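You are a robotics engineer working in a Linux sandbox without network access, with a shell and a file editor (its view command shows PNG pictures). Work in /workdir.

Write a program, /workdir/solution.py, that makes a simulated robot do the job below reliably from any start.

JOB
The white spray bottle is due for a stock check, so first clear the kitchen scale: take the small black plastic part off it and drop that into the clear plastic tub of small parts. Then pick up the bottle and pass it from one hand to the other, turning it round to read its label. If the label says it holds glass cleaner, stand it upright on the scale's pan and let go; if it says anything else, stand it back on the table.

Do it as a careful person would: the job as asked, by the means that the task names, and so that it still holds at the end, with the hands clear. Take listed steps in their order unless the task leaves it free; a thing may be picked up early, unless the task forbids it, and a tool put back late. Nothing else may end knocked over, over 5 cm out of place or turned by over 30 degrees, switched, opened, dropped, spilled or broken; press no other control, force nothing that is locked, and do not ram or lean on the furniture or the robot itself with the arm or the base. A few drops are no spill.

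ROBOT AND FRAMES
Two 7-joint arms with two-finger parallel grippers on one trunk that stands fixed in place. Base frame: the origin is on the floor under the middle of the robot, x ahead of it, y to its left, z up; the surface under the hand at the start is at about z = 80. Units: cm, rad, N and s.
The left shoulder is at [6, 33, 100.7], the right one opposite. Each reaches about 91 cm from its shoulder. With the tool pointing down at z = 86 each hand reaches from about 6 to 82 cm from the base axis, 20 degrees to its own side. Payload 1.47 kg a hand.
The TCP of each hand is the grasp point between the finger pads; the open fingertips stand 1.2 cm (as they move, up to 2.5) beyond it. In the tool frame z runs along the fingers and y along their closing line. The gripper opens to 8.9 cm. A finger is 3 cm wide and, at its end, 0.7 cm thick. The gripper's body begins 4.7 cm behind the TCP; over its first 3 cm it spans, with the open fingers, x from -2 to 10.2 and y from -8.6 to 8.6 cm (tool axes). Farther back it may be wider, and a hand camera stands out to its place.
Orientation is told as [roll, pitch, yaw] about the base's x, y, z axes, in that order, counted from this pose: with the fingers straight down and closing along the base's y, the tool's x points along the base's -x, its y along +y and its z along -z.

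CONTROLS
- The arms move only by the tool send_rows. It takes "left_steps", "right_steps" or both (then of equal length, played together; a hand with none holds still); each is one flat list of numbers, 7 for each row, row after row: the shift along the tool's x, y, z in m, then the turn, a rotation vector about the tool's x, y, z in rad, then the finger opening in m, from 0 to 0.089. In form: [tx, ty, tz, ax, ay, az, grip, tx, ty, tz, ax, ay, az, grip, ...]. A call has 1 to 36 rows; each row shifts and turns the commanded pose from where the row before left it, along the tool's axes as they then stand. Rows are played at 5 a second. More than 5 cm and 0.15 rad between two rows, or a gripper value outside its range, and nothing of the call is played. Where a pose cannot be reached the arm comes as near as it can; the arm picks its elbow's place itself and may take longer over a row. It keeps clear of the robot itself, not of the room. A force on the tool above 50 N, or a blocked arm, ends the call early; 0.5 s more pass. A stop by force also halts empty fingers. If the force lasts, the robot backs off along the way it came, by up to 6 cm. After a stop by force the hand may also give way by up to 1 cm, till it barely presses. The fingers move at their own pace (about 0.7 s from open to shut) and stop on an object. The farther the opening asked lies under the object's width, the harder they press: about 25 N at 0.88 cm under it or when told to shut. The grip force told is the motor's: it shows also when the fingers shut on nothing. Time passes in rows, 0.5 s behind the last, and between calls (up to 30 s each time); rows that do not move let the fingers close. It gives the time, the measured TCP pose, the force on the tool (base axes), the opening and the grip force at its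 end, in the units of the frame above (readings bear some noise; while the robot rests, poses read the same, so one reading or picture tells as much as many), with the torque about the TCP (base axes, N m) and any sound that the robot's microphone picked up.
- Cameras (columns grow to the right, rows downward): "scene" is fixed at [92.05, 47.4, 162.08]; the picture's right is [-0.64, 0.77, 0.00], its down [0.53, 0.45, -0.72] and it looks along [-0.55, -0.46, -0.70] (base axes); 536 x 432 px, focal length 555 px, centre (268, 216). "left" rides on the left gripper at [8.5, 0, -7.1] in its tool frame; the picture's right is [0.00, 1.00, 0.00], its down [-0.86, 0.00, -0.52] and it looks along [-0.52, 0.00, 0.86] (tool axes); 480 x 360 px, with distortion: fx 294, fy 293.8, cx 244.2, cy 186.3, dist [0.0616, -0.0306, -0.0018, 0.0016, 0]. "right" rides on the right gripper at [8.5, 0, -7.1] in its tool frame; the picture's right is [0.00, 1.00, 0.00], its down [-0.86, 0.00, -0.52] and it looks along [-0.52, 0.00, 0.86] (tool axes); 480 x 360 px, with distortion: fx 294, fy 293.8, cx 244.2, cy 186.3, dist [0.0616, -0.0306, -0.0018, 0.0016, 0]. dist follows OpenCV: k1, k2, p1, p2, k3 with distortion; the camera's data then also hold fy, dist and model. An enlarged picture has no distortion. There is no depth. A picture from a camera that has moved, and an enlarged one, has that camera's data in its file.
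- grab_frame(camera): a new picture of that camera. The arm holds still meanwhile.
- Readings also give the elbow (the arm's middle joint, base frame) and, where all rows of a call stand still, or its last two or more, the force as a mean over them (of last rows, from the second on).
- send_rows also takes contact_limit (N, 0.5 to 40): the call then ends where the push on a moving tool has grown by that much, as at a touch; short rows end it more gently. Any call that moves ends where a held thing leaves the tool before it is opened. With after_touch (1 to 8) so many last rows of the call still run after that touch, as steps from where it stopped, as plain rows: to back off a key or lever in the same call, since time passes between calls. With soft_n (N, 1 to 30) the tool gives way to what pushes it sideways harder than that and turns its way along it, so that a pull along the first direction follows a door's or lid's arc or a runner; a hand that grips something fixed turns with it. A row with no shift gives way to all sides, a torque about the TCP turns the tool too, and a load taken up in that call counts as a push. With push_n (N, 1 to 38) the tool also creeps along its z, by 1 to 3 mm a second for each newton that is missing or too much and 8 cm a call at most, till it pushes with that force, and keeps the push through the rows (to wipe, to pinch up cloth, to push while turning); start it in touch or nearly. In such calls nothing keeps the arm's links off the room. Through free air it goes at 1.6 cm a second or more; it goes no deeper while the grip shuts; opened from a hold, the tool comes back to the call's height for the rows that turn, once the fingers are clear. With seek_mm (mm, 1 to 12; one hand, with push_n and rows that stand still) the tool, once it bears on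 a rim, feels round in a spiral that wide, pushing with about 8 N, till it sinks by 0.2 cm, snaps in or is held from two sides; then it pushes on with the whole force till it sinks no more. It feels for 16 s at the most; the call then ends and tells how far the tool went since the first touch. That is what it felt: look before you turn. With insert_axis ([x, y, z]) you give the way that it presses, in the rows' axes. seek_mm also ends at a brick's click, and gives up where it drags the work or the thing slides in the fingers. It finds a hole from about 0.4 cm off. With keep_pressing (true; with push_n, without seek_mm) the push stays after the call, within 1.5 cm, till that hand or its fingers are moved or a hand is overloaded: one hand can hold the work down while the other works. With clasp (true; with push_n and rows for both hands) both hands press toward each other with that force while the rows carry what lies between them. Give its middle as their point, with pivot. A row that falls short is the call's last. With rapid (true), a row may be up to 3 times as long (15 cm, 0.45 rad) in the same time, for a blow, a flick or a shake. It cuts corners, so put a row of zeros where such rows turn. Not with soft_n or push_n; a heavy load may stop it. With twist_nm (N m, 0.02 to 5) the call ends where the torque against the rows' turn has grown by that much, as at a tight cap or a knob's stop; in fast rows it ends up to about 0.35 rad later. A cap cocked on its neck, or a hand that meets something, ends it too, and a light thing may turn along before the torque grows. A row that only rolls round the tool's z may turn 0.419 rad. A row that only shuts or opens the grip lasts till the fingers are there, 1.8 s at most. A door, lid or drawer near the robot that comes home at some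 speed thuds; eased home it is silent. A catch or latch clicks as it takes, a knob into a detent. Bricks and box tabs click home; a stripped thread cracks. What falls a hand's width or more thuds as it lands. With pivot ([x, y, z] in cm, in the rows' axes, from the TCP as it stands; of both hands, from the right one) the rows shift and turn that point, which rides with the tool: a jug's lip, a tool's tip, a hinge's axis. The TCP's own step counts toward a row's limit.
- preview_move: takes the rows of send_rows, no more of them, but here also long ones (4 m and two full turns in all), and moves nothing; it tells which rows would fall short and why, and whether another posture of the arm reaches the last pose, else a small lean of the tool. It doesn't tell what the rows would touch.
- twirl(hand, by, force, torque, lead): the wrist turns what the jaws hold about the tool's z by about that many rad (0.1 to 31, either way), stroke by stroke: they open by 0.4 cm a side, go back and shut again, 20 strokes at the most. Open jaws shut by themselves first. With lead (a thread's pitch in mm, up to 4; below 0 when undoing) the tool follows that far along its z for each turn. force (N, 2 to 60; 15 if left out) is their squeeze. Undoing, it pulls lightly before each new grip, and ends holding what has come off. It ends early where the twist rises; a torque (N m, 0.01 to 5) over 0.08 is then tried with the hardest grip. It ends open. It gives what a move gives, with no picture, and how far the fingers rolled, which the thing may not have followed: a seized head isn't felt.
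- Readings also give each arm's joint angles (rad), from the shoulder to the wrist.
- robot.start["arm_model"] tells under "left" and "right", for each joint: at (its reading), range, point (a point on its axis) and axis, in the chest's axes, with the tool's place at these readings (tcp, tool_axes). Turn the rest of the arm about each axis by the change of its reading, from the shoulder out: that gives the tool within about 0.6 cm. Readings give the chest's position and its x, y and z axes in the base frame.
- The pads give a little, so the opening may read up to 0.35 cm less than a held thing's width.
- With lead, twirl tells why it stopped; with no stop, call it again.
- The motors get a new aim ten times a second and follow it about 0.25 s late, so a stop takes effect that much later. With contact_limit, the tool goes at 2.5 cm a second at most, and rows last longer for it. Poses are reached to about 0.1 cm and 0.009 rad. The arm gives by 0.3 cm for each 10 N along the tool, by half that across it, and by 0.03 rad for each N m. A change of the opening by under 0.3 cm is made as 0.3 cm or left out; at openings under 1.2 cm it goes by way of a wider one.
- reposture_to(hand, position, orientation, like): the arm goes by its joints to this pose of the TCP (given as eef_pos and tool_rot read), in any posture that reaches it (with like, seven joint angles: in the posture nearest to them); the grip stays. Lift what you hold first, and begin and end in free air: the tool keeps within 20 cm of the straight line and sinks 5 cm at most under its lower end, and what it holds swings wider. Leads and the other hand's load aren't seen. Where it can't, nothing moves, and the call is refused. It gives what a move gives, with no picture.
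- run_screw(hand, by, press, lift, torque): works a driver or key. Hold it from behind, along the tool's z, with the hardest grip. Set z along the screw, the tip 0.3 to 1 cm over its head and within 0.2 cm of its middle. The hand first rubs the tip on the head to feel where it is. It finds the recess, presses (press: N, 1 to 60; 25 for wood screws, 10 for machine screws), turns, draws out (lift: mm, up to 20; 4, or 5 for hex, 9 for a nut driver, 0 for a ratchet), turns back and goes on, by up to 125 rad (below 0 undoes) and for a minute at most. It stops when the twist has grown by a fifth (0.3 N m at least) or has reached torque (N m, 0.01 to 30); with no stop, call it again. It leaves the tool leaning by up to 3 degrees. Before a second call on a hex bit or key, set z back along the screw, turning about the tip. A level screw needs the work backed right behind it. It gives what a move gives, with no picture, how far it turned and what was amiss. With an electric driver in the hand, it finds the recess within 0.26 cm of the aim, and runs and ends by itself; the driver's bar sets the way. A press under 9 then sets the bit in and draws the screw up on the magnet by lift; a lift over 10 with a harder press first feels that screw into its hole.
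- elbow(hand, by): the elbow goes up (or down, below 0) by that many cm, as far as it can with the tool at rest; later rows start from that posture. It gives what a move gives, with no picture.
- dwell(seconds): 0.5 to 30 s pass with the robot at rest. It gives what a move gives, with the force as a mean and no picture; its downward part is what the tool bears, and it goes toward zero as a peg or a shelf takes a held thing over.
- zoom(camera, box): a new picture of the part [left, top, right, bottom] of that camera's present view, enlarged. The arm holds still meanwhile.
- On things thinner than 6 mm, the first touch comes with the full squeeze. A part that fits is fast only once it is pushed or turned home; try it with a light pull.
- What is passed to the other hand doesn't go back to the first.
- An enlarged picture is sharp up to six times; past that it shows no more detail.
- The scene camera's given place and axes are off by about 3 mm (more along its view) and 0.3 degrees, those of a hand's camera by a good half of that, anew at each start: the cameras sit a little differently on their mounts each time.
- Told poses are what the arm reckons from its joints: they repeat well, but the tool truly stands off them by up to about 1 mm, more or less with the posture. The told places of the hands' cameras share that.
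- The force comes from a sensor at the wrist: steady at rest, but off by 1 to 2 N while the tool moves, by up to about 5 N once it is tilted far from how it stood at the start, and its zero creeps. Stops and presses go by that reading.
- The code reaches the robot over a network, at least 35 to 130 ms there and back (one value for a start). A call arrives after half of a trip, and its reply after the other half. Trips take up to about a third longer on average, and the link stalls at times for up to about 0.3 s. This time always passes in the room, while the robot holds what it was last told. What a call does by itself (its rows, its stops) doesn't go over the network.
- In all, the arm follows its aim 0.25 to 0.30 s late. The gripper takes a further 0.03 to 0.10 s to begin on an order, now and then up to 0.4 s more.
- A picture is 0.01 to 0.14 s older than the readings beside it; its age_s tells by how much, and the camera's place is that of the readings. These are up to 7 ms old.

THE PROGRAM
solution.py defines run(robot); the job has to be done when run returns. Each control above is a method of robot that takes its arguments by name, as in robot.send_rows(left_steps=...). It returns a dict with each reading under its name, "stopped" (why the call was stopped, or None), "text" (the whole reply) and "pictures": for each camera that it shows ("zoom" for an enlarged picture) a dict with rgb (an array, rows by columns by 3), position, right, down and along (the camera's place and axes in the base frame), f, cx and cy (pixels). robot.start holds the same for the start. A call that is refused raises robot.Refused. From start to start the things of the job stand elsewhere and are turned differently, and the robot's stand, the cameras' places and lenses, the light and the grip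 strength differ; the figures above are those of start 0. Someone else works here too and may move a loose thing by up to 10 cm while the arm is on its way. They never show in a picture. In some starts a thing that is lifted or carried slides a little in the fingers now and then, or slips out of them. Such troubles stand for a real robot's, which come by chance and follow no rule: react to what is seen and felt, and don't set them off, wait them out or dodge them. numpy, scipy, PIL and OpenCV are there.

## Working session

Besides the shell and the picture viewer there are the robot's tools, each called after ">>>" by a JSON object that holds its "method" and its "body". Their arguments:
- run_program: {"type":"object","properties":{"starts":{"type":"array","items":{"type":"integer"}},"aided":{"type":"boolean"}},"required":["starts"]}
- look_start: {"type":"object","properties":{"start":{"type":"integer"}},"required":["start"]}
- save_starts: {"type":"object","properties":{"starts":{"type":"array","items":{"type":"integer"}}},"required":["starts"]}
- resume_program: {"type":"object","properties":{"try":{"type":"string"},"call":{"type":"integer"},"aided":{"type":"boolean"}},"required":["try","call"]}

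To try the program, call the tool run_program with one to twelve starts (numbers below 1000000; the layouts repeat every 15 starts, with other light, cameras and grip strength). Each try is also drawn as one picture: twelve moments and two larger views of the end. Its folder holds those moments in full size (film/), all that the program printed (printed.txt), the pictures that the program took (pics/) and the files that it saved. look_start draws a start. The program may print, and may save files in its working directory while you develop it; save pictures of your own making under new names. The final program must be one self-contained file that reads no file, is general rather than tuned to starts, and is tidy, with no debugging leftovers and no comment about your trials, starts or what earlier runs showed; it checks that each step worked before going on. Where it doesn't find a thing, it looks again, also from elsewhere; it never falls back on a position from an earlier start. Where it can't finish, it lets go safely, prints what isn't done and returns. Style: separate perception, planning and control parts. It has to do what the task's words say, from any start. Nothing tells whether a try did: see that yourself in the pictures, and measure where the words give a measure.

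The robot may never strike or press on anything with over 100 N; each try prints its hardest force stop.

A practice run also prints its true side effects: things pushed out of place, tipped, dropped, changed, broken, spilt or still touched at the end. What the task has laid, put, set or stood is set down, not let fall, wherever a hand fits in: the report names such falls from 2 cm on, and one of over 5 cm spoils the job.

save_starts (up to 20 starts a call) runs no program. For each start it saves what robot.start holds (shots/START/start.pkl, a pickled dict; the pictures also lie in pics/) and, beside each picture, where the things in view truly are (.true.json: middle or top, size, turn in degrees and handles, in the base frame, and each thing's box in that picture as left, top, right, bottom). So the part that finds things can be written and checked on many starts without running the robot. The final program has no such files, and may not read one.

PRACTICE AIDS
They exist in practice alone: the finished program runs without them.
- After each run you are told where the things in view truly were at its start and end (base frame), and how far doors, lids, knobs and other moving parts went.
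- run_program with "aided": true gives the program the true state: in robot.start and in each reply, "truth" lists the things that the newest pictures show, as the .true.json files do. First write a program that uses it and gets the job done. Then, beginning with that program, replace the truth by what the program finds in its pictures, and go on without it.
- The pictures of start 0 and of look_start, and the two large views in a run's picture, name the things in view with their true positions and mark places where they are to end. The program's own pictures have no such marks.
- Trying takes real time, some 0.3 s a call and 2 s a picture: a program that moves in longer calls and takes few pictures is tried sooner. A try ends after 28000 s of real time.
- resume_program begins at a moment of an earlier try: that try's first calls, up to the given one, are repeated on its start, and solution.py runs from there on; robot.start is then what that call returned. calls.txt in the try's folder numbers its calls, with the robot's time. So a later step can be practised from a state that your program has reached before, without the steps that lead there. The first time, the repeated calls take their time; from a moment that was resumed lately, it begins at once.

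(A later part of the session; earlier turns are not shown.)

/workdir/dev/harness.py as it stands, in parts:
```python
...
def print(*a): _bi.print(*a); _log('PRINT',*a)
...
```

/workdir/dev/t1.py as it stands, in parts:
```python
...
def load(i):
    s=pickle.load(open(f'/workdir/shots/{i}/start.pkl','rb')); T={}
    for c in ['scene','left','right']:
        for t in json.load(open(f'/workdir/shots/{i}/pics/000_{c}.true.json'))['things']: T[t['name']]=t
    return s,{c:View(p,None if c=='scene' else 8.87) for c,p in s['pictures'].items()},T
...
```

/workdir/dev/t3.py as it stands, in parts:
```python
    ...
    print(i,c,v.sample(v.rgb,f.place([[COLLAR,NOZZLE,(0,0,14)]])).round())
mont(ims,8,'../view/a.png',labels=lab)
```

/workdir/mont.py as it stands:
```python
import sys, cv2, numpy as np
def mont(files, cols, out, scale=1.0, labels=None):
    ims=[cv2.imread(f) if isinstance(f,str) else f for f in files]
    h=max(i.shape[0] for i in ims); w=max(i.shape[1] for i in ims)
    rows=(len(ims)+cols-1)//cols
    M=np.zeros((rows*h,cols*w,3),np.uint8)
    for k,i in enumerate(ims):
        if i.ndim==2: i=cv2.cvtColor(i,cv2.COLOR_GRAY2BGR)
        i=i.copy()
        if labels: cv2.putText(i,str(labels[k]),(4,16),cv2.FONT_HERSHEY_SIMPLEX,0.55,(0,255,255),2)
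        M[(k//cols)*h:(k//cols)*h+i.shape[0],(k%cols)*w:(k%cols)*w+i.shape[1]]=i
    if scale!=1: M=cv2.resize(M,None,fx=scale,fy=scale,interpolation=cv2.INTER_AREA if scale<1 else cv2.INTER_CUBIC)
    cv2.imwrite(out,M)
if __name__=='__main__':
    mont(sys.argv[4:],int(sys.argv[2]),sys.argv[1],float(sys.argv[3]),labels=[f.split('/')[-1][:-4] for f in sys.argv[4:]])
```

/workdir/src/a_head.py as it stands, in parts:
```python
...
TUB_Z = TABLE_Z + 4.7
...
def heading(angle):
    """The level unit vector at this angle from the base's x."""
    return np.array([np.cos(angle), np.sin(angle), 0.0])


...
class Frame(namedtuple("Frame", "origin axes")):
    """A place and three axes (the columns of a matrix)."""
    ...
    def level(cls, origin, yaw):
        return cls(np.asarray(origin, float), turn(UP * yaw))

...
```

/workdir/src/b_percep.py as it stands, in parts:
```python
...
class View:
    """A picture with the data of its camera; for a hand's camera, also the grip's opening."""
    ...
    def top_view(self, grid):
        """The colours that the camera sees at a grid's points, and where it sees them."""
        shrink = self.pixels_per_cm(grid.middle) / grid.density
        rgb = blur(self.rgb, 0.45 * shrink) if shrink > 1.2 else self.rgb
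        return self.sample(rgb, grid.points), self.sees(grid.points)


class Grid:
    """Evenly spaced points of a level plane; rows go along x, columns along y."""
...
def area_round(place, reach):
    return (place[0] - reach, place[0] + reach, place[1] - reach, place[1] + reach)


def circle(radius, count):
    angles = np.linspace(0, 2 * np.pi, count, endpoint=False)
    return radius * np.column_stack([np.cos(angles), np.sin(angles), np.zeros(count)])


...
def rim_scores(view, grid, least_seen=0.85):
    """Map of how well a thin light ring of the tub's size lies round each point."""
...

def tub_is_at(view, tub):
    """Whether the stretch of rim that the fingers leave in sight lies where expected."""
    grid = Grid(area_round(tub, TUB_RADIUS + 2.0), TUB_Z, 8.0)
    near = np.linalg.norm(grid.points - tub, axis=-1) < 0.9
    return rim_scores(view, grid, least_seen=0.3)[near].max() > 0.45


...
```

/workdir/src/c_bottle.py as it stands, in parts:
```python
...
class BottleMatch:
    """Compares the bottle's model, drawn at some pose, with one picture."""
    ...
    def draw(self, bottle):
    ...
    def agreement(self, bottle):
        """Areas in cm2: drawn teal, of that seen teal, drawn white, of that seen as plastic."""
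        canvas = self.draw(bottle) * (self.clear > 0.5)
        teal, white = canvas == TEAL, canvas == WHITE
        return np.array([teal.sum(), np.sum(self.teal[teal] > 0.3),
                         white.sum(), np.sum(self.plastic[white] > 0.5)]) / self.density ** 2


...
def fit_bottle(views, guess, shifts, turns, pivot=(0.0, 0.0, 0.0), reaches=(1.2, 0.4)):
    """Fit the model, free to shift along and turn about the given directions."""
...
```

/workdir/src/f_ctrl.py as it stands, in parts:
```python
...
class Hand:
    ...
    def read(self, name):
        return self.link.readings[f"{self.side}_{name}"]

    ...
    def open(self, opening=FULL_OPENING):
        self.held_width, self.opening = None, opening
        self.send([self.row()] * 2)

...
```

View /workdir/runs/010_start0/film.png

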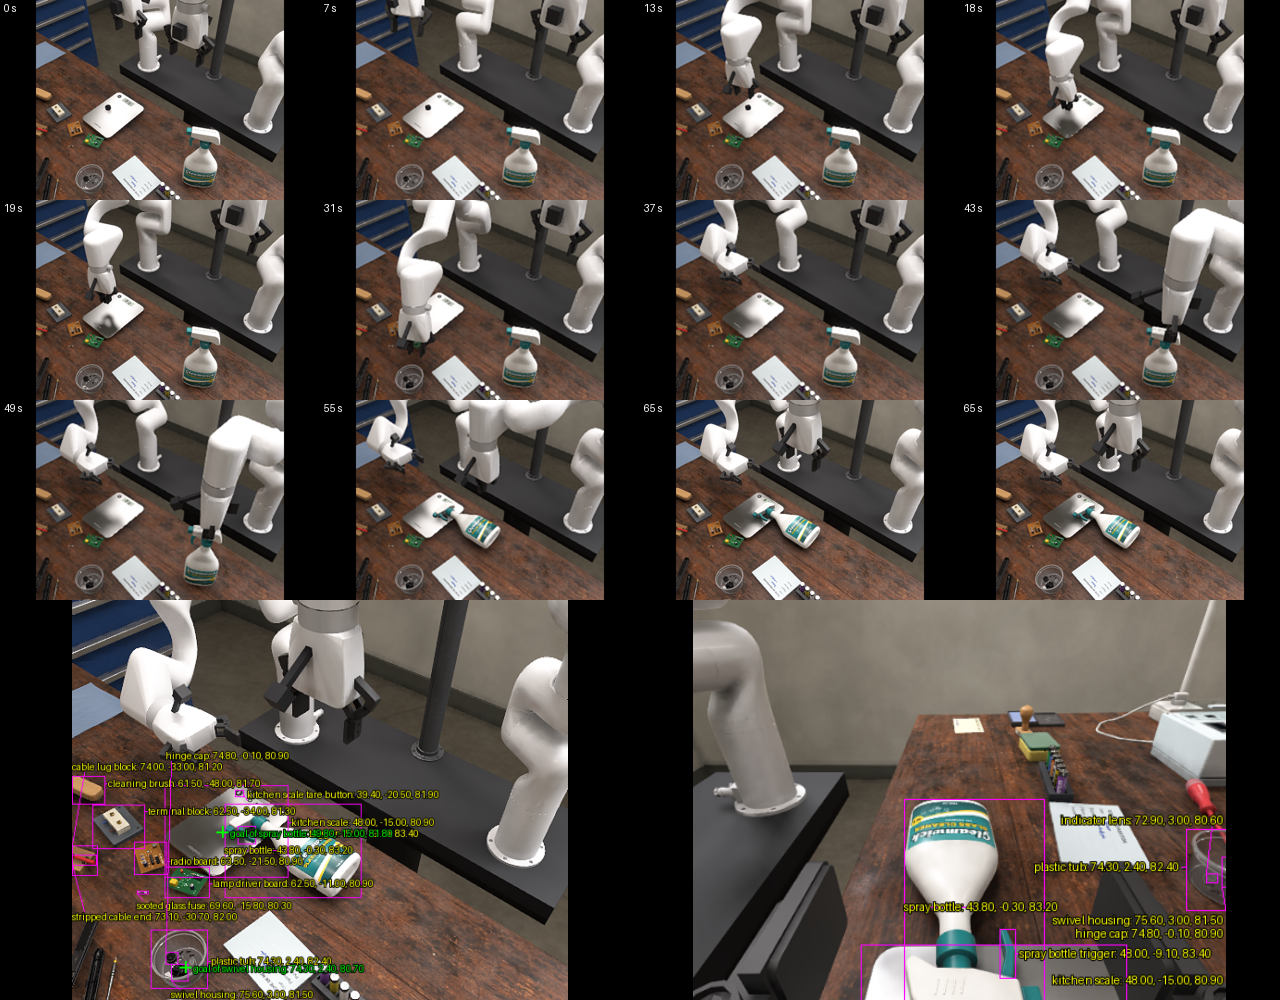

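```bash
cd /workdir && for s in 0 1 3 4 5 6 8 9 10; do echo "== $s"; sed -n '/release_pose/,/tub_has/p' runs/010_start$s/log.txt | sed 's/spray.*//; s/q \[[^]]*\]//' | cut -c1-130 | grep -v find_tub; done; cat > dev/rec.py <<'E'
import pickle,sys,time,numpy as np,cv2
sys.path.insert(0,'/workdir')
from mont import mont
import glob
for _f in sorted(glob.glob('/workdir/src/[a-g]_*.py')): exec(open(_f).read())
np.set_printoptions(precision=2,suppress=True,linewidth=200)
def loadrec(run):
    P,R=pickle.load(open(f'/workdir/runs/{run}/rec.pkl','rb'))
    V=[View(p,o) for p,o in P]
    def un(x):
        if isinstance(x,tuple) and len(x) and isinstance(x[0],str):
            return V[x[1]] if x[0]=='view' else Frame(x[1],x[2])
        if isinstance(x,list): return [un(y) for y in x]
        return x
    return V,[(n,[un(x) for x in a],{q:un(x) for q,x in k.items()},t) for n,a,k,t in R]
def bgr(v): return np.ascontiguousarray(v.rgb[...,::-1].astype(np.uint8))
def true_frame(t):
    y=np.radians(t['yaw'])+np.pi; return Frame.level(np.array(t['centre'])-0.22*heading(y)-[0,0,13.5],y)
def overlay(v,f):
    m=BottleMatch(v,f); im=bgr(v)
    if not m.usable: return im
    m.zoom=1.0; m.corner=np.zeros(2); m.clear=np.zeros(im.shape[:2]); c=m.draw(f)
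    for k,col in ((1,(0,0,255)),(2,(0,255,255))):
        cs,_=cv2.findContours((c==k).astype(np.uint8),cv2.RETR_LIST,cv2.CHAIN_APPROX_NONE); cv2.drawContours(im,cs,-1,col,1)
    return im
E
python - <<'E'
exec(open('/workdir/dev/rec.py').read())
ims=[]
for s in (4,7):
    V,R=loadrec(f'010_start{s}')
    k=[r for r in R if r[0]=='tub_is_at'][0][1][0]; i=V.index(k)
    ims+=[bgr(V[i-1]),bgr(V[i]),bgr(V[i+1])]
mont(ims,3,'view/a.png',1)
E
```

```text
== 0
   release_pose [74.89  2.65 84.46] az 0.48 lean 0.30 (0.0s)
18 send r t 24.8 [74.91, 2.6, 88.99]  F [-0.6, 0.7, 0.1] w 2.28 
19 send r t 27.2 [74.89, 2.64, 84.34]  F [-0.3, 0.6, 0.2] w 2.28 
20 grab_frame right view 9 swivel [75.3, 2.9, 82.1] -67.0 17 
   tub_is_at True (0.0s)
21 send r t 28.4 [74.88, 2.64, 84.36]  F [-0.4, 0.5, 0.3] w 3.48 
22 send r t 30.8 [67.08, -1.23, 89.95]  F [-0.2, 0.7, 0.2] w 3.48 
23 grab_frame right view 10 swivel [75.6, 3.0, 81.5] -64.0 0 
   tub_has_gained_part True (0.0s)
== 1
   release_pose [74.28  7.37 83.99] az 0.54 lean 0.50 (0.0s)
18 send r t 23.8 [74.26, 7.41, 88.94]  F [-0.2, -0.1, 0.2] w 1.88 
19 send r t 26.4 [74.25, 7.38, 84.01]  F [0.3, 0.1, 1.2] w 1.88 
20 grab_frame right view 9 swivel [75.0, 8.0, 82.5] 73.0 27 
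   tub_is_at True (0.0s)
21 send r t 27.8 [74.23, 7.39, 83.94]  F [-0.1, 0.2, 0.1] w 3.44 
22 send r t 30.2 [68.6, 4.1, 89.97]  F [0.1, 0.2, 0.2] w 3.44 
23 grab_frame right view 10 swivel [75.8, 8.6, 81.5] 67.0 0 
   tub_has_gained_part True (0.0s)
== 3
   release_pose [70.05  7.72 84.46] az 0.57 lean 0.30 (0.0s)
20 send r t 28.1 [70.03, 7.74, 88.94]  F [0.1, 0.0, -0.2] w 2.24 
21 send r t 30.6 [70.0, 7.76, 84.37]  F [0.3, 0.1, -0.4] w 2.24 
22 grab_frame right view 9 swivel [70.2, 8.0, 82.8] -104.0 17 
   tub_is_at True (0.0s)
23 send r t 31.9 [70.02, 7.79, 84.49]  F [0.0, 0.1, -0.3] w 3.47 
24 send r t 34.5 [62.55, 3.53, 89.9]  F [0.1, 0.3, -0.5] w 3.47 
25 grab_frame right view 10 swivel [70.6, 8.0, 81.5] -98.0 0 
   tub_has_gained_part True (0.0s)
== 4
   release_pose [74.81  2.65 84.46] az 0.48 lean 0.30 (0.0s)
20 send r t 28.5 [74.88, 2.62, 88.85]  F [-0.1, 0.1, 0.0] w 2.69 
21 send r t 31.0 [74.8, 2.69, 84.45]  F [0.0, 0.2, 0.1] w 2.69 
22 grab_frame right view 9 swivel [75.0, 2.8, 82.8] 151.0 17 
   tub_is_at True (0.0s)
23 send r t 32.4 [74.81, 2.69, 84.49]  F [0.0, 0.3, 0.2] w 3.49 
24 send r t 34.9 [67.26, -1.29, 89.84]  F [0.1, 0.5, 0.2] w 3.49 
25 grab_frame right view 10 swivel [75.4, 3.0, 81.5] 149.0 0 
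   tub_has_gained_part True (0.0s)
== 5
   release_pose [79.28  2.28 83.88] az 0.45 lean 0.60 (0.0s)
19 send r t 27.1 [79.31, 2.24, 88.83]  F [-0.2, 0.1, -0.3] w 2.32 
20 send r t 29.7 [79.33, 2.25, 84.1]  F [-0.3, 0.0, 1.7] w 2.32 
21 grab_frame right view 9 swivel [80.2, 2.6, 82.7] -62.0 35 
   tub_is_at True (0.0s)
22 send r t 31.0 [79.29, 2.3, 83.97]  F [0.1, 0.6, 2.3] w 3.45 
23 send r t 33.3 [73.66, -0.02, 89.85]  F [0.0, 0.2, -0.2] w 3.52 
24 grab_frame right view 10 swivel [80.8, 3.0, 81.5] -66.0 0 
   tub_has_gained_part True (0.0s)
== 6
   release_pose [74.94  2.69 84.46] az 0.48 lean 0.30 (0.1s)
20 send r t 27.8 [74.97, 2.7, 88.89]  F [-0.4, -0.7, 0.4] w 2.24 
21 send r t 30.2 [74.84, 2.66, 84.38]  F [-0.3, -0.2, 0.2] w 1.89 
22 grab_frame right view 9 swivel [74.9, 2.5, 82.3] -112.0 18 
   tub_is_at True (0.0s)
23 send r t 31.6 [74.85, 2.63, 84.49]  F [-0.6, -0.4, 0.0] w 3.45 
24 send r t 34.1 [67.3, -1.08, 89.85]  F [-0.5, -0.5, 0.0] w 3.45 
25 grab_frame right view 10 swivel [75.3, 2.9, 81.8] -108.0 13 
   tub_has_gained_part True (0.0s)
== 8
   release_pose [79.53  2.62 83.99] az 0.45 lean 0.50 (0.0s)
20 send r t 28.7 [79.51, 2.6, 88.82]  F [-0.9, -0.5, -1.0] w 2.24 
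21 send r t 31.3 [79.5, 2.58, 84.1]  F [-1.2, -0.6, -0.3] w 2.24 
22 grab_frame right view 9 swivel [80.1, 2.9, 82.5] -171.0 27 
   tub_is_at True (0.0s)
23 send r t 32.7 [79.5, 2.58, 84.09]  F [-1.2, -0.5, -0.7] w 3.52 
24 send r t 35.1 [73.02, -0.71, 89.92]  F [-1.1, -0.6, -0.9] w 3.52 
25 grab_frame right view 10 swivel [80.5, 3.2, 81.5] -163.0 0 
   tub_has_gained_part True (0.0s)
== 9
   release_pose [74.23 -2.47 84.21] az 0.42 lean 0.20 (0.1s)
19 send r t 26.0 [74.22, -2.54, 88.82]  F [-0.1, -0.5, -0.2] w 2.27 
20 send r t 28.5 [74.24, -2.49, 84.19]  F [0.4, -0.4, -0.3] w 2.27 
21 grab_frame right view 9 swivel [74.6, -2.3, 82.5] -74.0 13 
   tub_is_at True (0.0s)
22 send r t 29.8 [74.22, -2.5, 84.16]  F [0.0, -0.4, -0.2] w 3.43 
23 send r t 32.2 [66.69, -5.95, 89.98]  F [0.2, -0.2, -0.4] w 3.43 
24 grab_frame right view 10 swivel [74.8, -2.0, 81.8] -66.0 16 
   tub_has_gained_part True (0.0s)
== 10
   release_pose [74.12 -2.51 84.16] az 0.41 lean 0.30 (0.0s)
18 send r t 25.9 [74.26, -2.56, 88.92]  F [-0.2, -0.3, -0.4] w 2.29 
19 send r t 28.4 [74.09, -2.47, 84.13]  F [0.4, -0.2, 0.0] w 2.29 
20 grab_frame right view 9 swivel [74.6, -2.3, 82.5] -67.0 17 
   tub_is_at True (0.0s)
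21 send r t 29.8 [74.09, -2.45, 84.15]  F [-0.1, -0.1, -0.1] w 3.47 
22 send r t 32.2 [67.36, -6.04, 89.94]  F [0.0, 0.0, -0.5] w 3.47 
23 grab_frame right view 10 swivel [74.9, -1.9, 81.8] -54.0 15 
   tub_has_gained_part True (0.0s)
```

View /workdir/view/a.png

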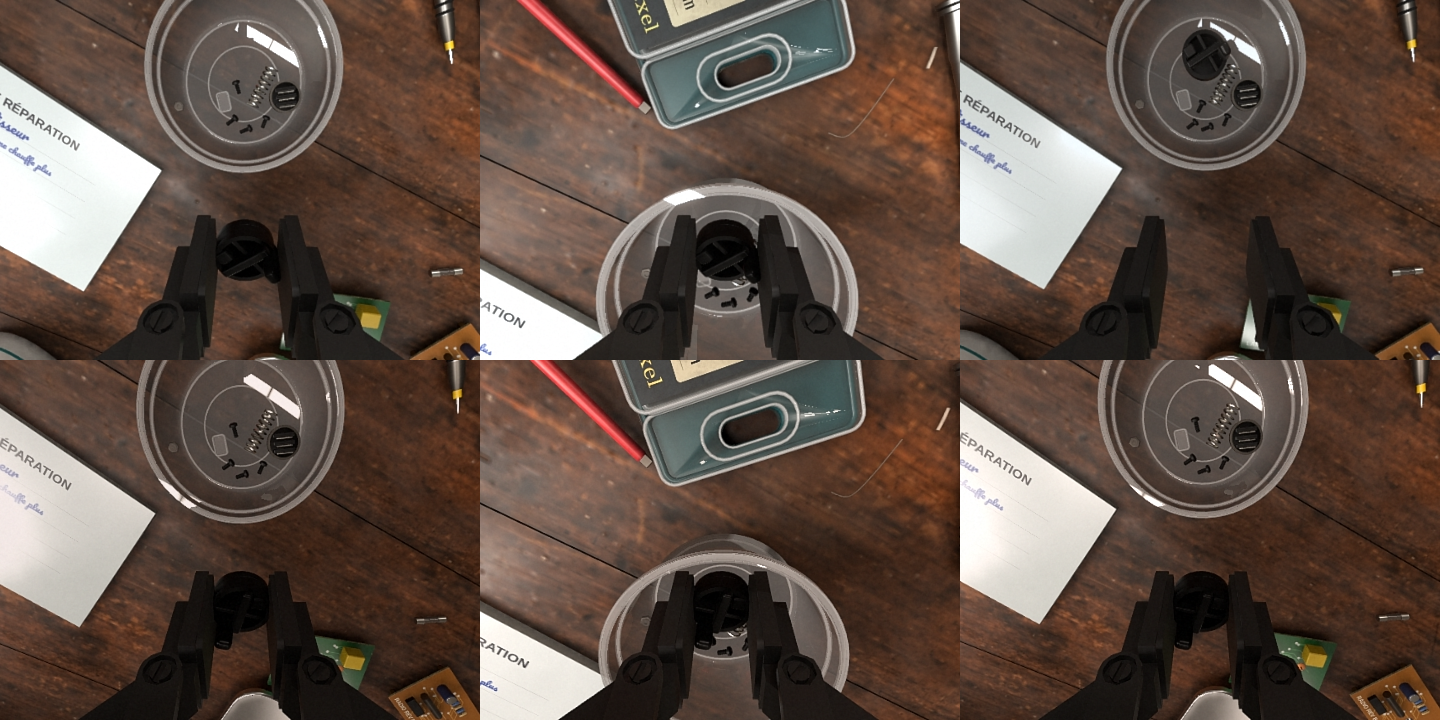

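```bash
cd /workdir && python - <<'E'
exec(open('/workdir/dev/rec.py').read())
ims=[]
for s in (4,0,8,1):
    V,R=loadrec(f'010_start{s}')
    r=[r for r in R if r[0]=='tub_has_gained_part'][0]
    b,tb,a,ta=r[1]
    if s==4:
        for n,t in r[3].items():
            if np.hypot(t['centre'][0]-tb[0],t['centre'][1]-tb[1])<5: print(n,np.array(t['centre'])-[tb[0],tb[1],0],t.get('size'))
    for v,t in ((b,tb),(a,ta)):
        g=Grid(area_round(t,4.5),80.6,40.)
        im=v.top_view(g)[0][::-1,::-1,::-1].clip(0,255)
        im=np.ascontiguousarray((255*(im/255)**0.7).astype(np.uint8))
        for k in range(-4,5):
            for j in range(-4,5): cv2.circle(im,(180+40*k,180+40*j),1,(0,255,255) if k or j else (0,0,255),-1)
        ims.append(im)
mont(ims,4,'view/a.png',1)
V,R=loadrec('010_start1')
print([(i,v.size) for i,v in enumerate(V)][13:22])
E
ls runs/010_start1/pics | head -40 | tr '\n' ' '
```

```text
swivel housing [ 1.15  0.71 81.5 ] [2.5, 2.5, 2.3]
plastic tub [ 0.05  0.01 82.4 ] [8.6, 8.6, 4.7]
000_left.json 000_left.png 000_right.json 000_right.png 000_scene.json 000_scene.png 004_scene.json 004_scene.png 005_left.json 005_left.png 006_right.json 006_right.png 010_right.json 010_right.png 013_right.json 013_right.png 017_scene.json 017_scene.png 018_left.json 018_left.png 020_right.json 020_right.png 024_right.json 024_right.png 027_right.json 027_right.png 031_scene.json 031_scene.png 032_left.json 032_left.png 034_left.json 034_left.png 038_left.json 038_left.png 039_scene.json 039_scene.png 045_right.json 045_right.png 046_zoom.json 046_zoom.png Traceback (most recent call last):
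  File "<stdin>", line 9, in <module>
KeyError: 'centre'
```

View /workdir/view/a.png

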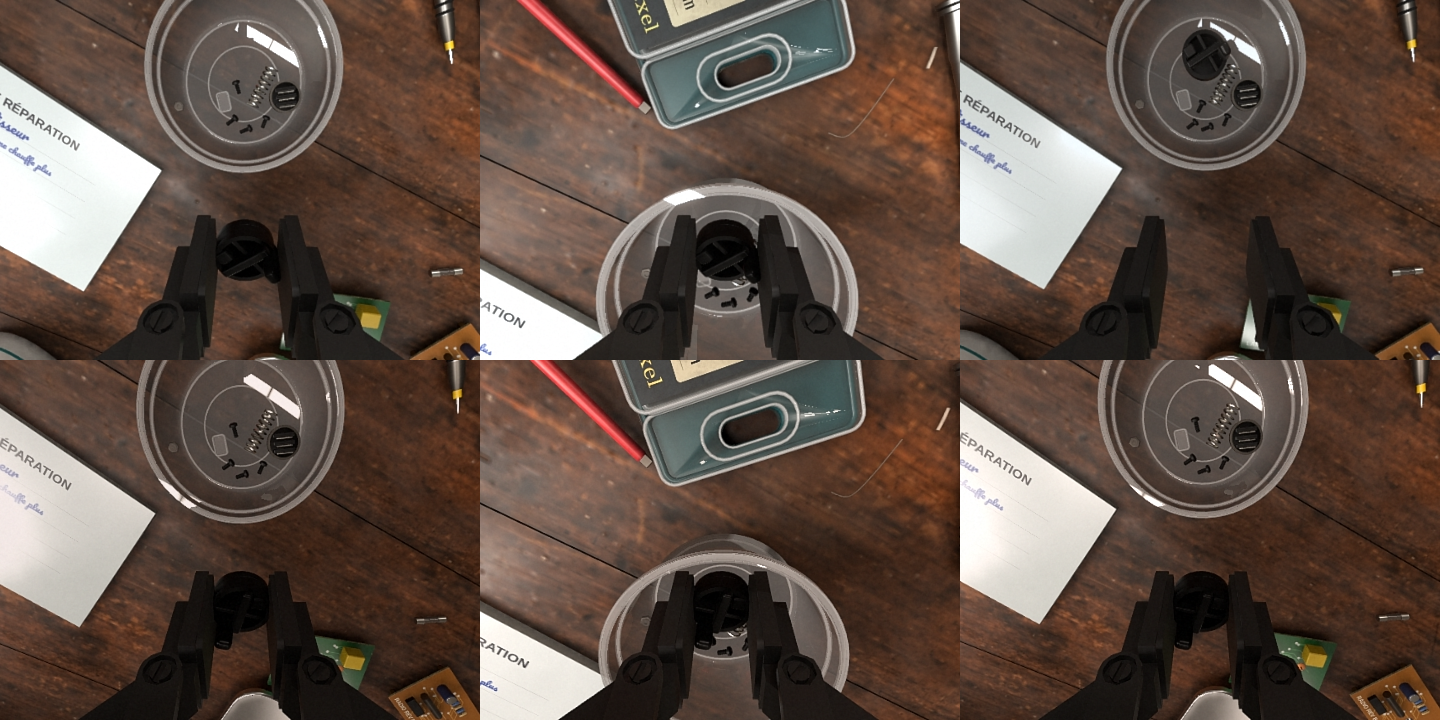

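```bash
cd /workdir && python - <<'E'
exec(open('/workdir/dev/rec.py').read())
ims=[]
for s in (4,0,8,1):
    V,R=loadrec(f'010_start{s}')
    r=[r for r in R if r[0]=='tub_has_gained_part'][0]
    b,tb,a,ta=r[1]
    if s==4:
        for n,t in r[3].items():
            if 'centre' in t and np.hypot(t['centre'][0]-tb[0],t['centre'][1]-tb[1])<5: print(n,np.array(t['centre'])-[tb[0],tb[1],0],t.get('size'))
    for v,t in ((b,tb),(a,ta)):
        g=Grid(area_round(t,4.5),80.6,40.)
        im=v.top_view(g)[0][::-1,::-1,::-1].clip(0,255)
        im=np.ascontiguousarray((255*(im/255)**0.7).astype(np.uint8))
        for k in range(-4,5):
            for j in range(-4,5): cv2.circle(im,(180+40*k,180+40*j),1,(0,255,255) if k or j else (0,0,255),-1)
        ims.append(im)
mont(ims,4,'view/a.png',1)
E
```

```text
swivel housing [ 1.15  0.71 81.5 ] [2.5, 2.5, 2.3]
plastic tub [ 0.05  0.01 82.4 ] [8.6, 8.6, 4.7]
hinge cap [ 0.45 -2.49 80.9 ] [1.8, 1.8, 1.0]
coil spring [ 0.35 -0.99 80.8 ] [2.4, 0.8, 0.8]
small screw [-1.35 -0.39 80.6 ] [0.8, 0.5, 0.5]
indicator lens [-1.45  0.71 80.6 ] [1.2, 0.8, 0.4]
small nut [-2.95  3.01 80.1 ] [0.7, 0.7, 0.2]
```

View /workdir/view/a.png

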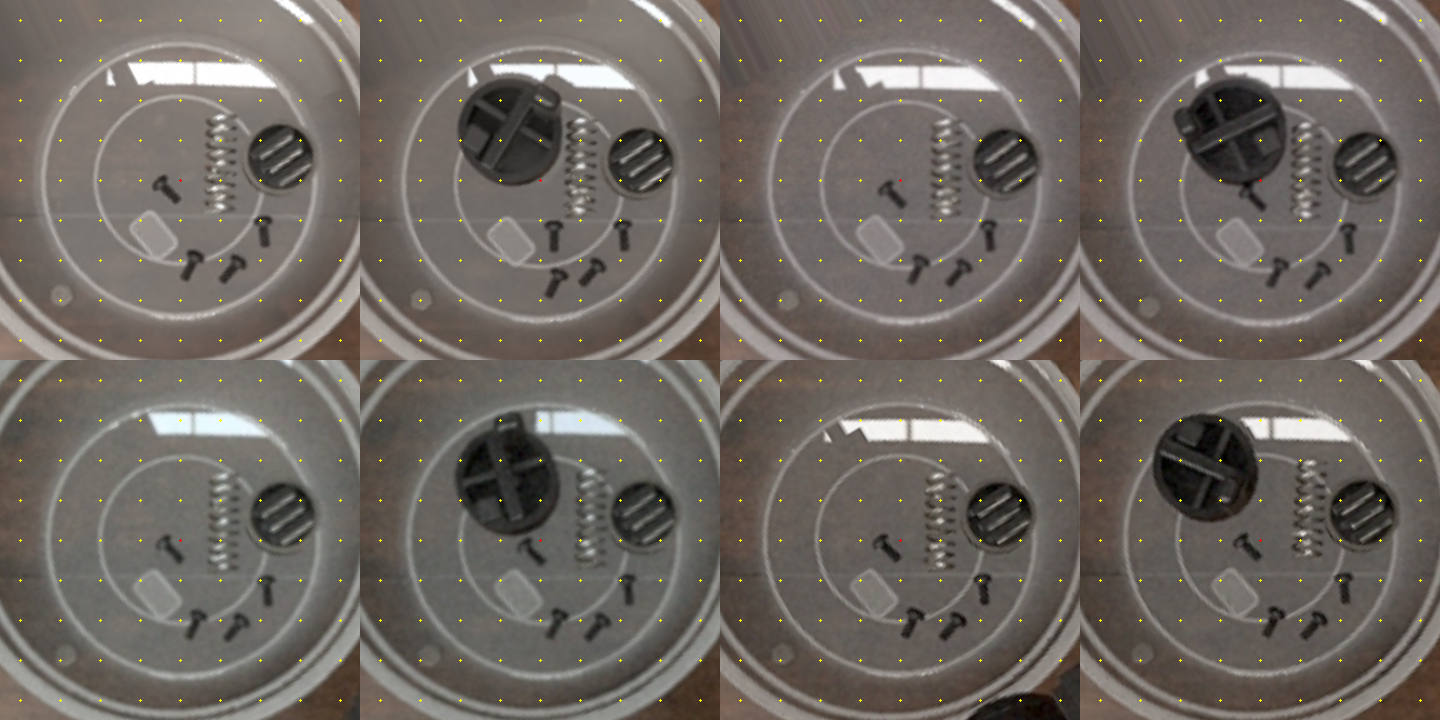

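```bash
cd /workdir && for s in 4 8 9; do echo "== $s"; sed -n '/part is in the tub/,/Trying again/p' runs/010_start$s/log.txt | sed 's/swivel.*spray/spray/; s/q \[[^]]*\]//' | cut -c1-130 | tail -n +4; done; for s in 3 4 9; do echo "== $s"; sed -n '10,24p' runs/010_start$s/log.txt | sed 's/spray.*//; s/q \[[^]]*\]//' | cut -c1-130 | grep -v find_scale; done; python - <<'E'
exec(open('/workdir/dev/rec.py').read())
ims=[]
for s in (4,8,9):
    V,R=loadrec(f'010_start{s}')
    rs=[r for r in R if r[0]=='fit_bottle'][:2]
    for r in rs:
        v=r[1][0][0]; f=fit_bottle(*r[1],**r[2]); m=BottleMatch(v,r[1][1])
        print(s,f.trusted,m.agreement(f.frame))
        ims.append(overlay(v,f.frame))
mont(ims,3,'view/a.png',0.9)
E
```

```text
== 4
28 grab_frame scene view 11 spray  [47.6, 6.8, 93.5] -112.0 0
29 grab_frame left view 12 spray  [47.6, 6.8, 93.5] -112.0 0
   find_standing_bottle [47.32  6.56 80.  ] yaw 66.5 tilt 0.0 (1.5s)
30 send l t 45.0 [47.36, 6.52, 114.99]  F [-0.1, 0.1, 0.1] w 8.87 
31 grab_frame left view 13 spray  [47.6, 6.8, 93.5] -112.0 0
   fit_bottle [47.5   6.26 80.  ] yaw 67.9 tilt 0.0 s=13.3 True (0.0s)
32 send l t 46.7 [47.46, 6.35, 109.8]  F [0.3, 0.4, 0.4] w 8.87 
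33 send l t 49.3 [47.46, 6.27, 104.93]  F [0.2, 0.2, 0.1] w 8.87 
34 grab_frame left view 14 spray  [47.6, 6.8, 93.5] -112.0 0
   fit_bottle [47.68  6.8  80.  ] yaw 69.3 tilt 0.0 s=7.5 False (0.0s)
35 grab_frame scene view 15 spray  [47.6, 6.8, 93.5] -112.0 0
   find_standing_bottle None (0.5s)
   find_standing_bottle None (0.3s)
PRINT Trying again: the bottle is not where it was.
== 8
28 grab_frame scene view 11 spray  [51.0, 29.2, 93.5] -128.0 0
29 grab_frame left view 12 spray  [51.0, 29.2, 93.5] -128.0 0
   find_standing_bottle [50.7  28.74 80.  ] yaw 50.9 tilt 0.0 (0.6s)
30 send l t 44.6 [50.63, 28.79, 114.81]  F [0.1, 0.3, 0.1] w 8.88 
31 grab_frame left view 13 spray  [51.0, 29.2, 93.5] -128.0 0
   fit_bottle [50.82 28.62 80.  ] yaw 52.3 tilt 0.0 s=13.0 True (0.0s)
32 send l t 46.2 [50.77, 28.58, 109.93]  F [0.1, 0.1, 0.2] w 8.88 
33 send l t 49.0 [50.83, 28.66, 104.9]  F [-0.1, 0.0, 0.0] w 8.88 
34 grab_frame left view 14 spray  [51.0, 29.2, 93.5] -128.0 0
   fit_bottle [50.82 28.8  80.  ] yaw 53.7 tilt 0.0 s=6.3 False (0.0s)
35 grab_frame scene view 15 spray  [51.0, 29.2, 93.5] -128.0 0
   find_standing_bottle None (0.5s)
   find_standing_bottle None (0.3s)
PRINT Trying again: the bottle is not where it was.
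== 9
27 grab_frame scene view 11 spray  [37.0, 12.1, 93.5] -48.0 0
28 grab_frame left view 12 spray  [37.0, 12.1, 93.5] -48.0 0
   find_standing_bottle [37. 12. 80.] yaw 132.3 tilt 0.0 (0.5s)
29 send l t 43.6 [37.01, 11.98, 114.9]  F [0.4, 0.0, 0.2] w 8.89 
30 grab_frame left view 13 spray  [37.0, 12.1, 93.5] -48.0 0
   fit_bottle [37.36 11.88 80.  ] yaw 131.8 tilt 0.0 s=10.5 True (0.1s)
31 send l t 45.2 [37.31, 11.84, 109.97]  F [0.3, 0.3, 0.4] w 8.89 
32 send l t 47.9 [37.42, 11.87, 104.89]  F [0.1, 0.4, 0.4] w 8.89 
33 grab_frame left view 14 spray  [37.0, 12.1, 93.5] -48.0 0
   fit_bottle [37.   12.24 80.  ] yaw 130.5 tilt 0.0 s=5.0 False (0.0s)
34 grab_frame scene view 15 spray  [37.0, 12.1, 93.5] -48.0 0
   find_standing_bottle None (0.5s)
   find_standing_bottle None (0.3s)
PRINT Trying again: the bottle is not where it was.
== 3
   find_tub [68.83  7.67 84.7 ] (0.6s)
   find_part_on_scale [ 39.85 -13.5   82.45] (0.0s)
8 send r t 12.7 [48.01, -22.01, 118.05]  F [0.5, -0.1, -0.4] w 5.49 
9 send r t 15.2 [39.71, -13.48, 92.56]  F [0.1, 0.3, 0.0] w 5.49 
10 grab_frame right view 4 swivel [39.7, -13.6, 82.9] -111.0 0 
   find_part_on_scale [ 40.   -13.6   82.45] (0.0s)
11 send r t 17.0 [40.07, -13.61, 87.55]  F [0.1, 0.3, 0.2] w 5.49 
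12 send r t 18.9 [39.98, -13.66, 84.49]  F [0.2, 0.1, 0.0] w 5.49 
13 grab_frame right view 5 swivel [39.7, -13.6, 82.9] -111.0 0 
   find_part_on_scale [ 40.05 -13.6   82.45] (0.0s)
14 send r t 20.6 [40.03, -13.62, 84.64]  F [0.4, -0.3, 3.2] w 2.24 
15 send r t 21.8 [39.96, -13.64, 88.86]  F [0.2, 0.2, -0.1] w 2.24 
16 grab_frame scene view 6 swivel [39.7, -13.7, 87.2] -108.0 4 
== 4
   find_tub [74.    2.17 84.7 ] (0.5s)
   find_part_on_scale [ 52.5  -20.3   82.45] (0.0s)
8 send r t 13.2 [48.05, -22.0, 118.0]  F [-0.1, 0.2, 0.1] w 5.47 
9 send r t 15.5 [52.43, -20.34, 92.49]  F [-0.8, -0.1, 0.3] w 5.47 
10 grab_frame right view 4 swivel [52.8, -20.2, 82.9] 141.0 0 
   find_part_on_scale [ 52.95 -20.25  82.45] (0.0s)
11 send r t 17.3 [52.92, -20.21, 87.58]  F [0.0, 0.1, 0.1] w 5.47 
12 send r t 19.3 [53.04, -20.23, 84.58]  F [-0.1, 0.1, 0.2] w 5.47 
13 grab_frame right view 5 swivel [52.8, -20.2, 82.9] 141.0 0 
   find_part_on_scale [ 52.95 -20.3   82.45] (0.0s)
14 send r t 21.1 [53.03, -20.23, 84.6]  F [-0.1, 0.1, 0.2] w 2.69 
15 send r t 22.3 [52.97, -20.27, 88.82]  F [0.0, 0.1, -0.2] w 2.69 
16 grab_frame scene view 6 swivel [52.8, -20.3, 87.2] 141.0 1 
== 9
   find_part_on_scale [ 54.65 -24.35  82.45] (0.0s)
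7 send r t 11.6 [48.01, -21.99, 118.02]  F [0.1, -1.0, -0.1] w 5.49 
8 send r t 13.9 [54.6, -24.5, 92.49]  F [-0.2, -0.1, 0.1] w 5.49 
9 grab_frame right view 4 swivel [54.7, -24.4, 82.9] -87.0 0 
   find_part_on_scale [ 54.6  -24.55  82.45] (0.0s)
10 send r t 15.6 [54.48, -24.47, 87.56]  F [0.1, -0.1, 0.1] w 5.49 
11 send r t 17.5 [54.64, -24.52, 84.55]  F [0.0, 0.0, 0.0] w 5.49 
12 grab_frame right view 5 swivel [54.7, -24.4, 82.9] -87.0 0 
   find_part_on_scale [ 54.65 -24.55  82.45] (0.0s)
13 send r t 19.2 [54.67, -24.52, 84.66]  F [0.1, 0.5, 2.1] w 2.27 
14 send r t 20.4 [54.65, -24.54, 88.76]  F [-0.2, 0.2, -0.5] w 2.27 
15 grab_frame scene view 6 swivel [54.7, -24.5, 87.1] -89.0 2 
16 grab_frame left view 7 swivel [54.7, -24.6, 87.1] -89.0 2 
4 True [ 2.19  2.06 49.54 46.78]
4 False [ 0.    0.   47.85 45.63]
8 True [ 2.    1.77 49.86 46.42]
8 False [ 0.   0.  50.4 45.7]
9 True [ 2.19  1.74 49.65 47.22]
9 False [ 0.    0.   48.46 47.58]
```

View /workdir/view/a.png

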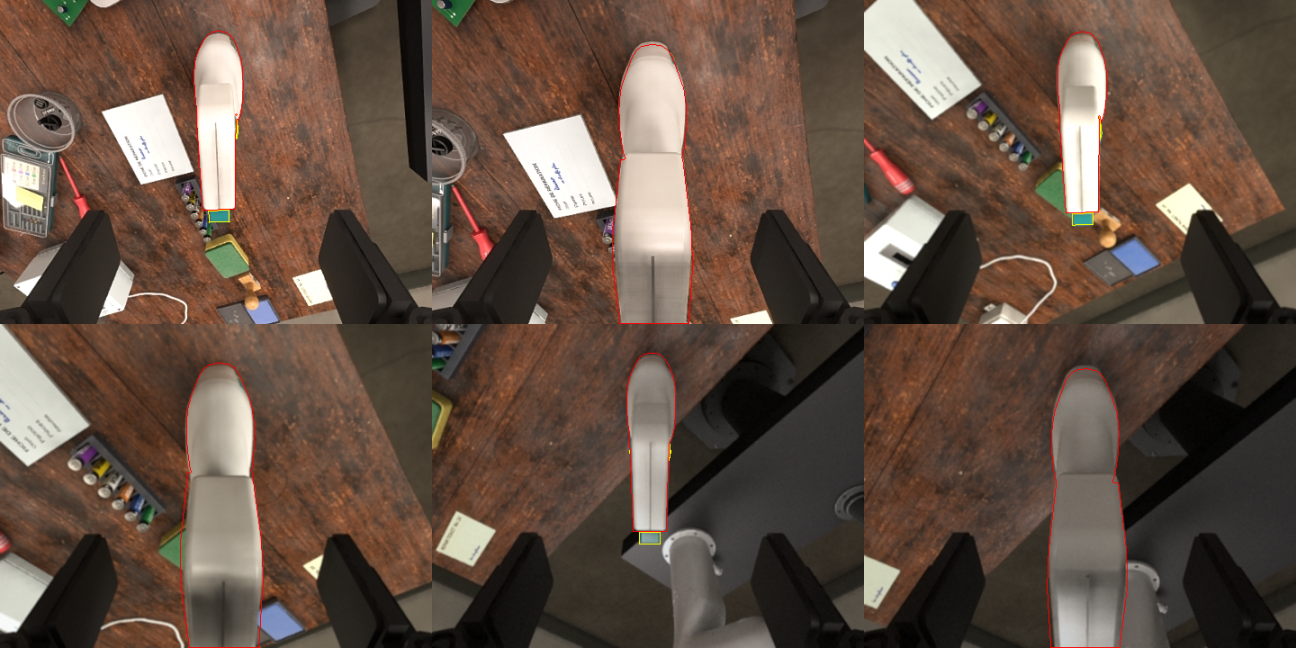

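```bash
cd /workdir && python - <<'E'
exec(open('/workdir/dev/rec.py').read())
ims=[]
for s in (0,1,3,4,5,6,7,8,9,10):
    V,R=loadrec(f'010_start{s}')
    r=[r for r in R if r[0]=='tub_is_at'][0]
    v,tub=r[1]; T=np.array(r[3]['plastic tub']['centre']); 
    grid = Grid(area_round(tub, TUB_RADIUS + 2.0), TUB_Z, 8.0)
    near = np.linalg.norm(grid.points - tub, axis=-1) < 0.9
    out=[]
    for rad in (4.15,4.3,4.45,4.6):
        TUB_RADIUS=rad; sc=rim_scores(v,grid,0.3); out.append(sc[near].max())
    TUB_RADIUS=4.45
    print(s,'err',(tub-T)[:2],np.array(out),'far',sc[~near].max().round(2))
    g=Grid(area_round(tub,6),TUB_Z,24.); im,seen=v.top_view(g); im=(im*(0.4+0.6*seen[...,None]))[::-1,::-1,::-1]
    im=np.ascontiguousarray(im.astype(np.uint8))
    for a in np.linspace(0,6.28,24): cv2.circle(im,(int(144+4.45*24*np.cos(a)),int(144+4.45*24*np.sin(a))),1,(0,255,255),-1)
    ims.append(im)
mont(ims,5,'view/a.png',1)
E
```

```text
0 err [ 0.13 -0.01] [0.5  0.49 0.56 0.54] far 0.37
1 err [-0.16 -0.05] [1.   1.   1.   0.94] far 0.42
3 err [0.26 0.12] [0.54 0.52 0.49 0.47] far 0.33
4 err [ 0.05 -0.01] [0.42 0.54 0.48 0.35] far 0.36
5 err [ 0.05 -0.13] [0.96 0.97 1.   0.99] far 0.48
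6 err [0.18 0.03] [1.   1.   0.97 0.9 ] far 0.38
7 err [0.05 0.2 ] [0.28 0.28 0.27 0.28] far 0.36
8 err [0.13 0.12] [1. 1. 1. 1.] far 0.38
9 err [-0.07 -0.09] [1.   1.   1.   0.89] far 0.36
10 err [ 0.01 -0.05] [0.99 1.   1.   1.  ] far 0.39
```

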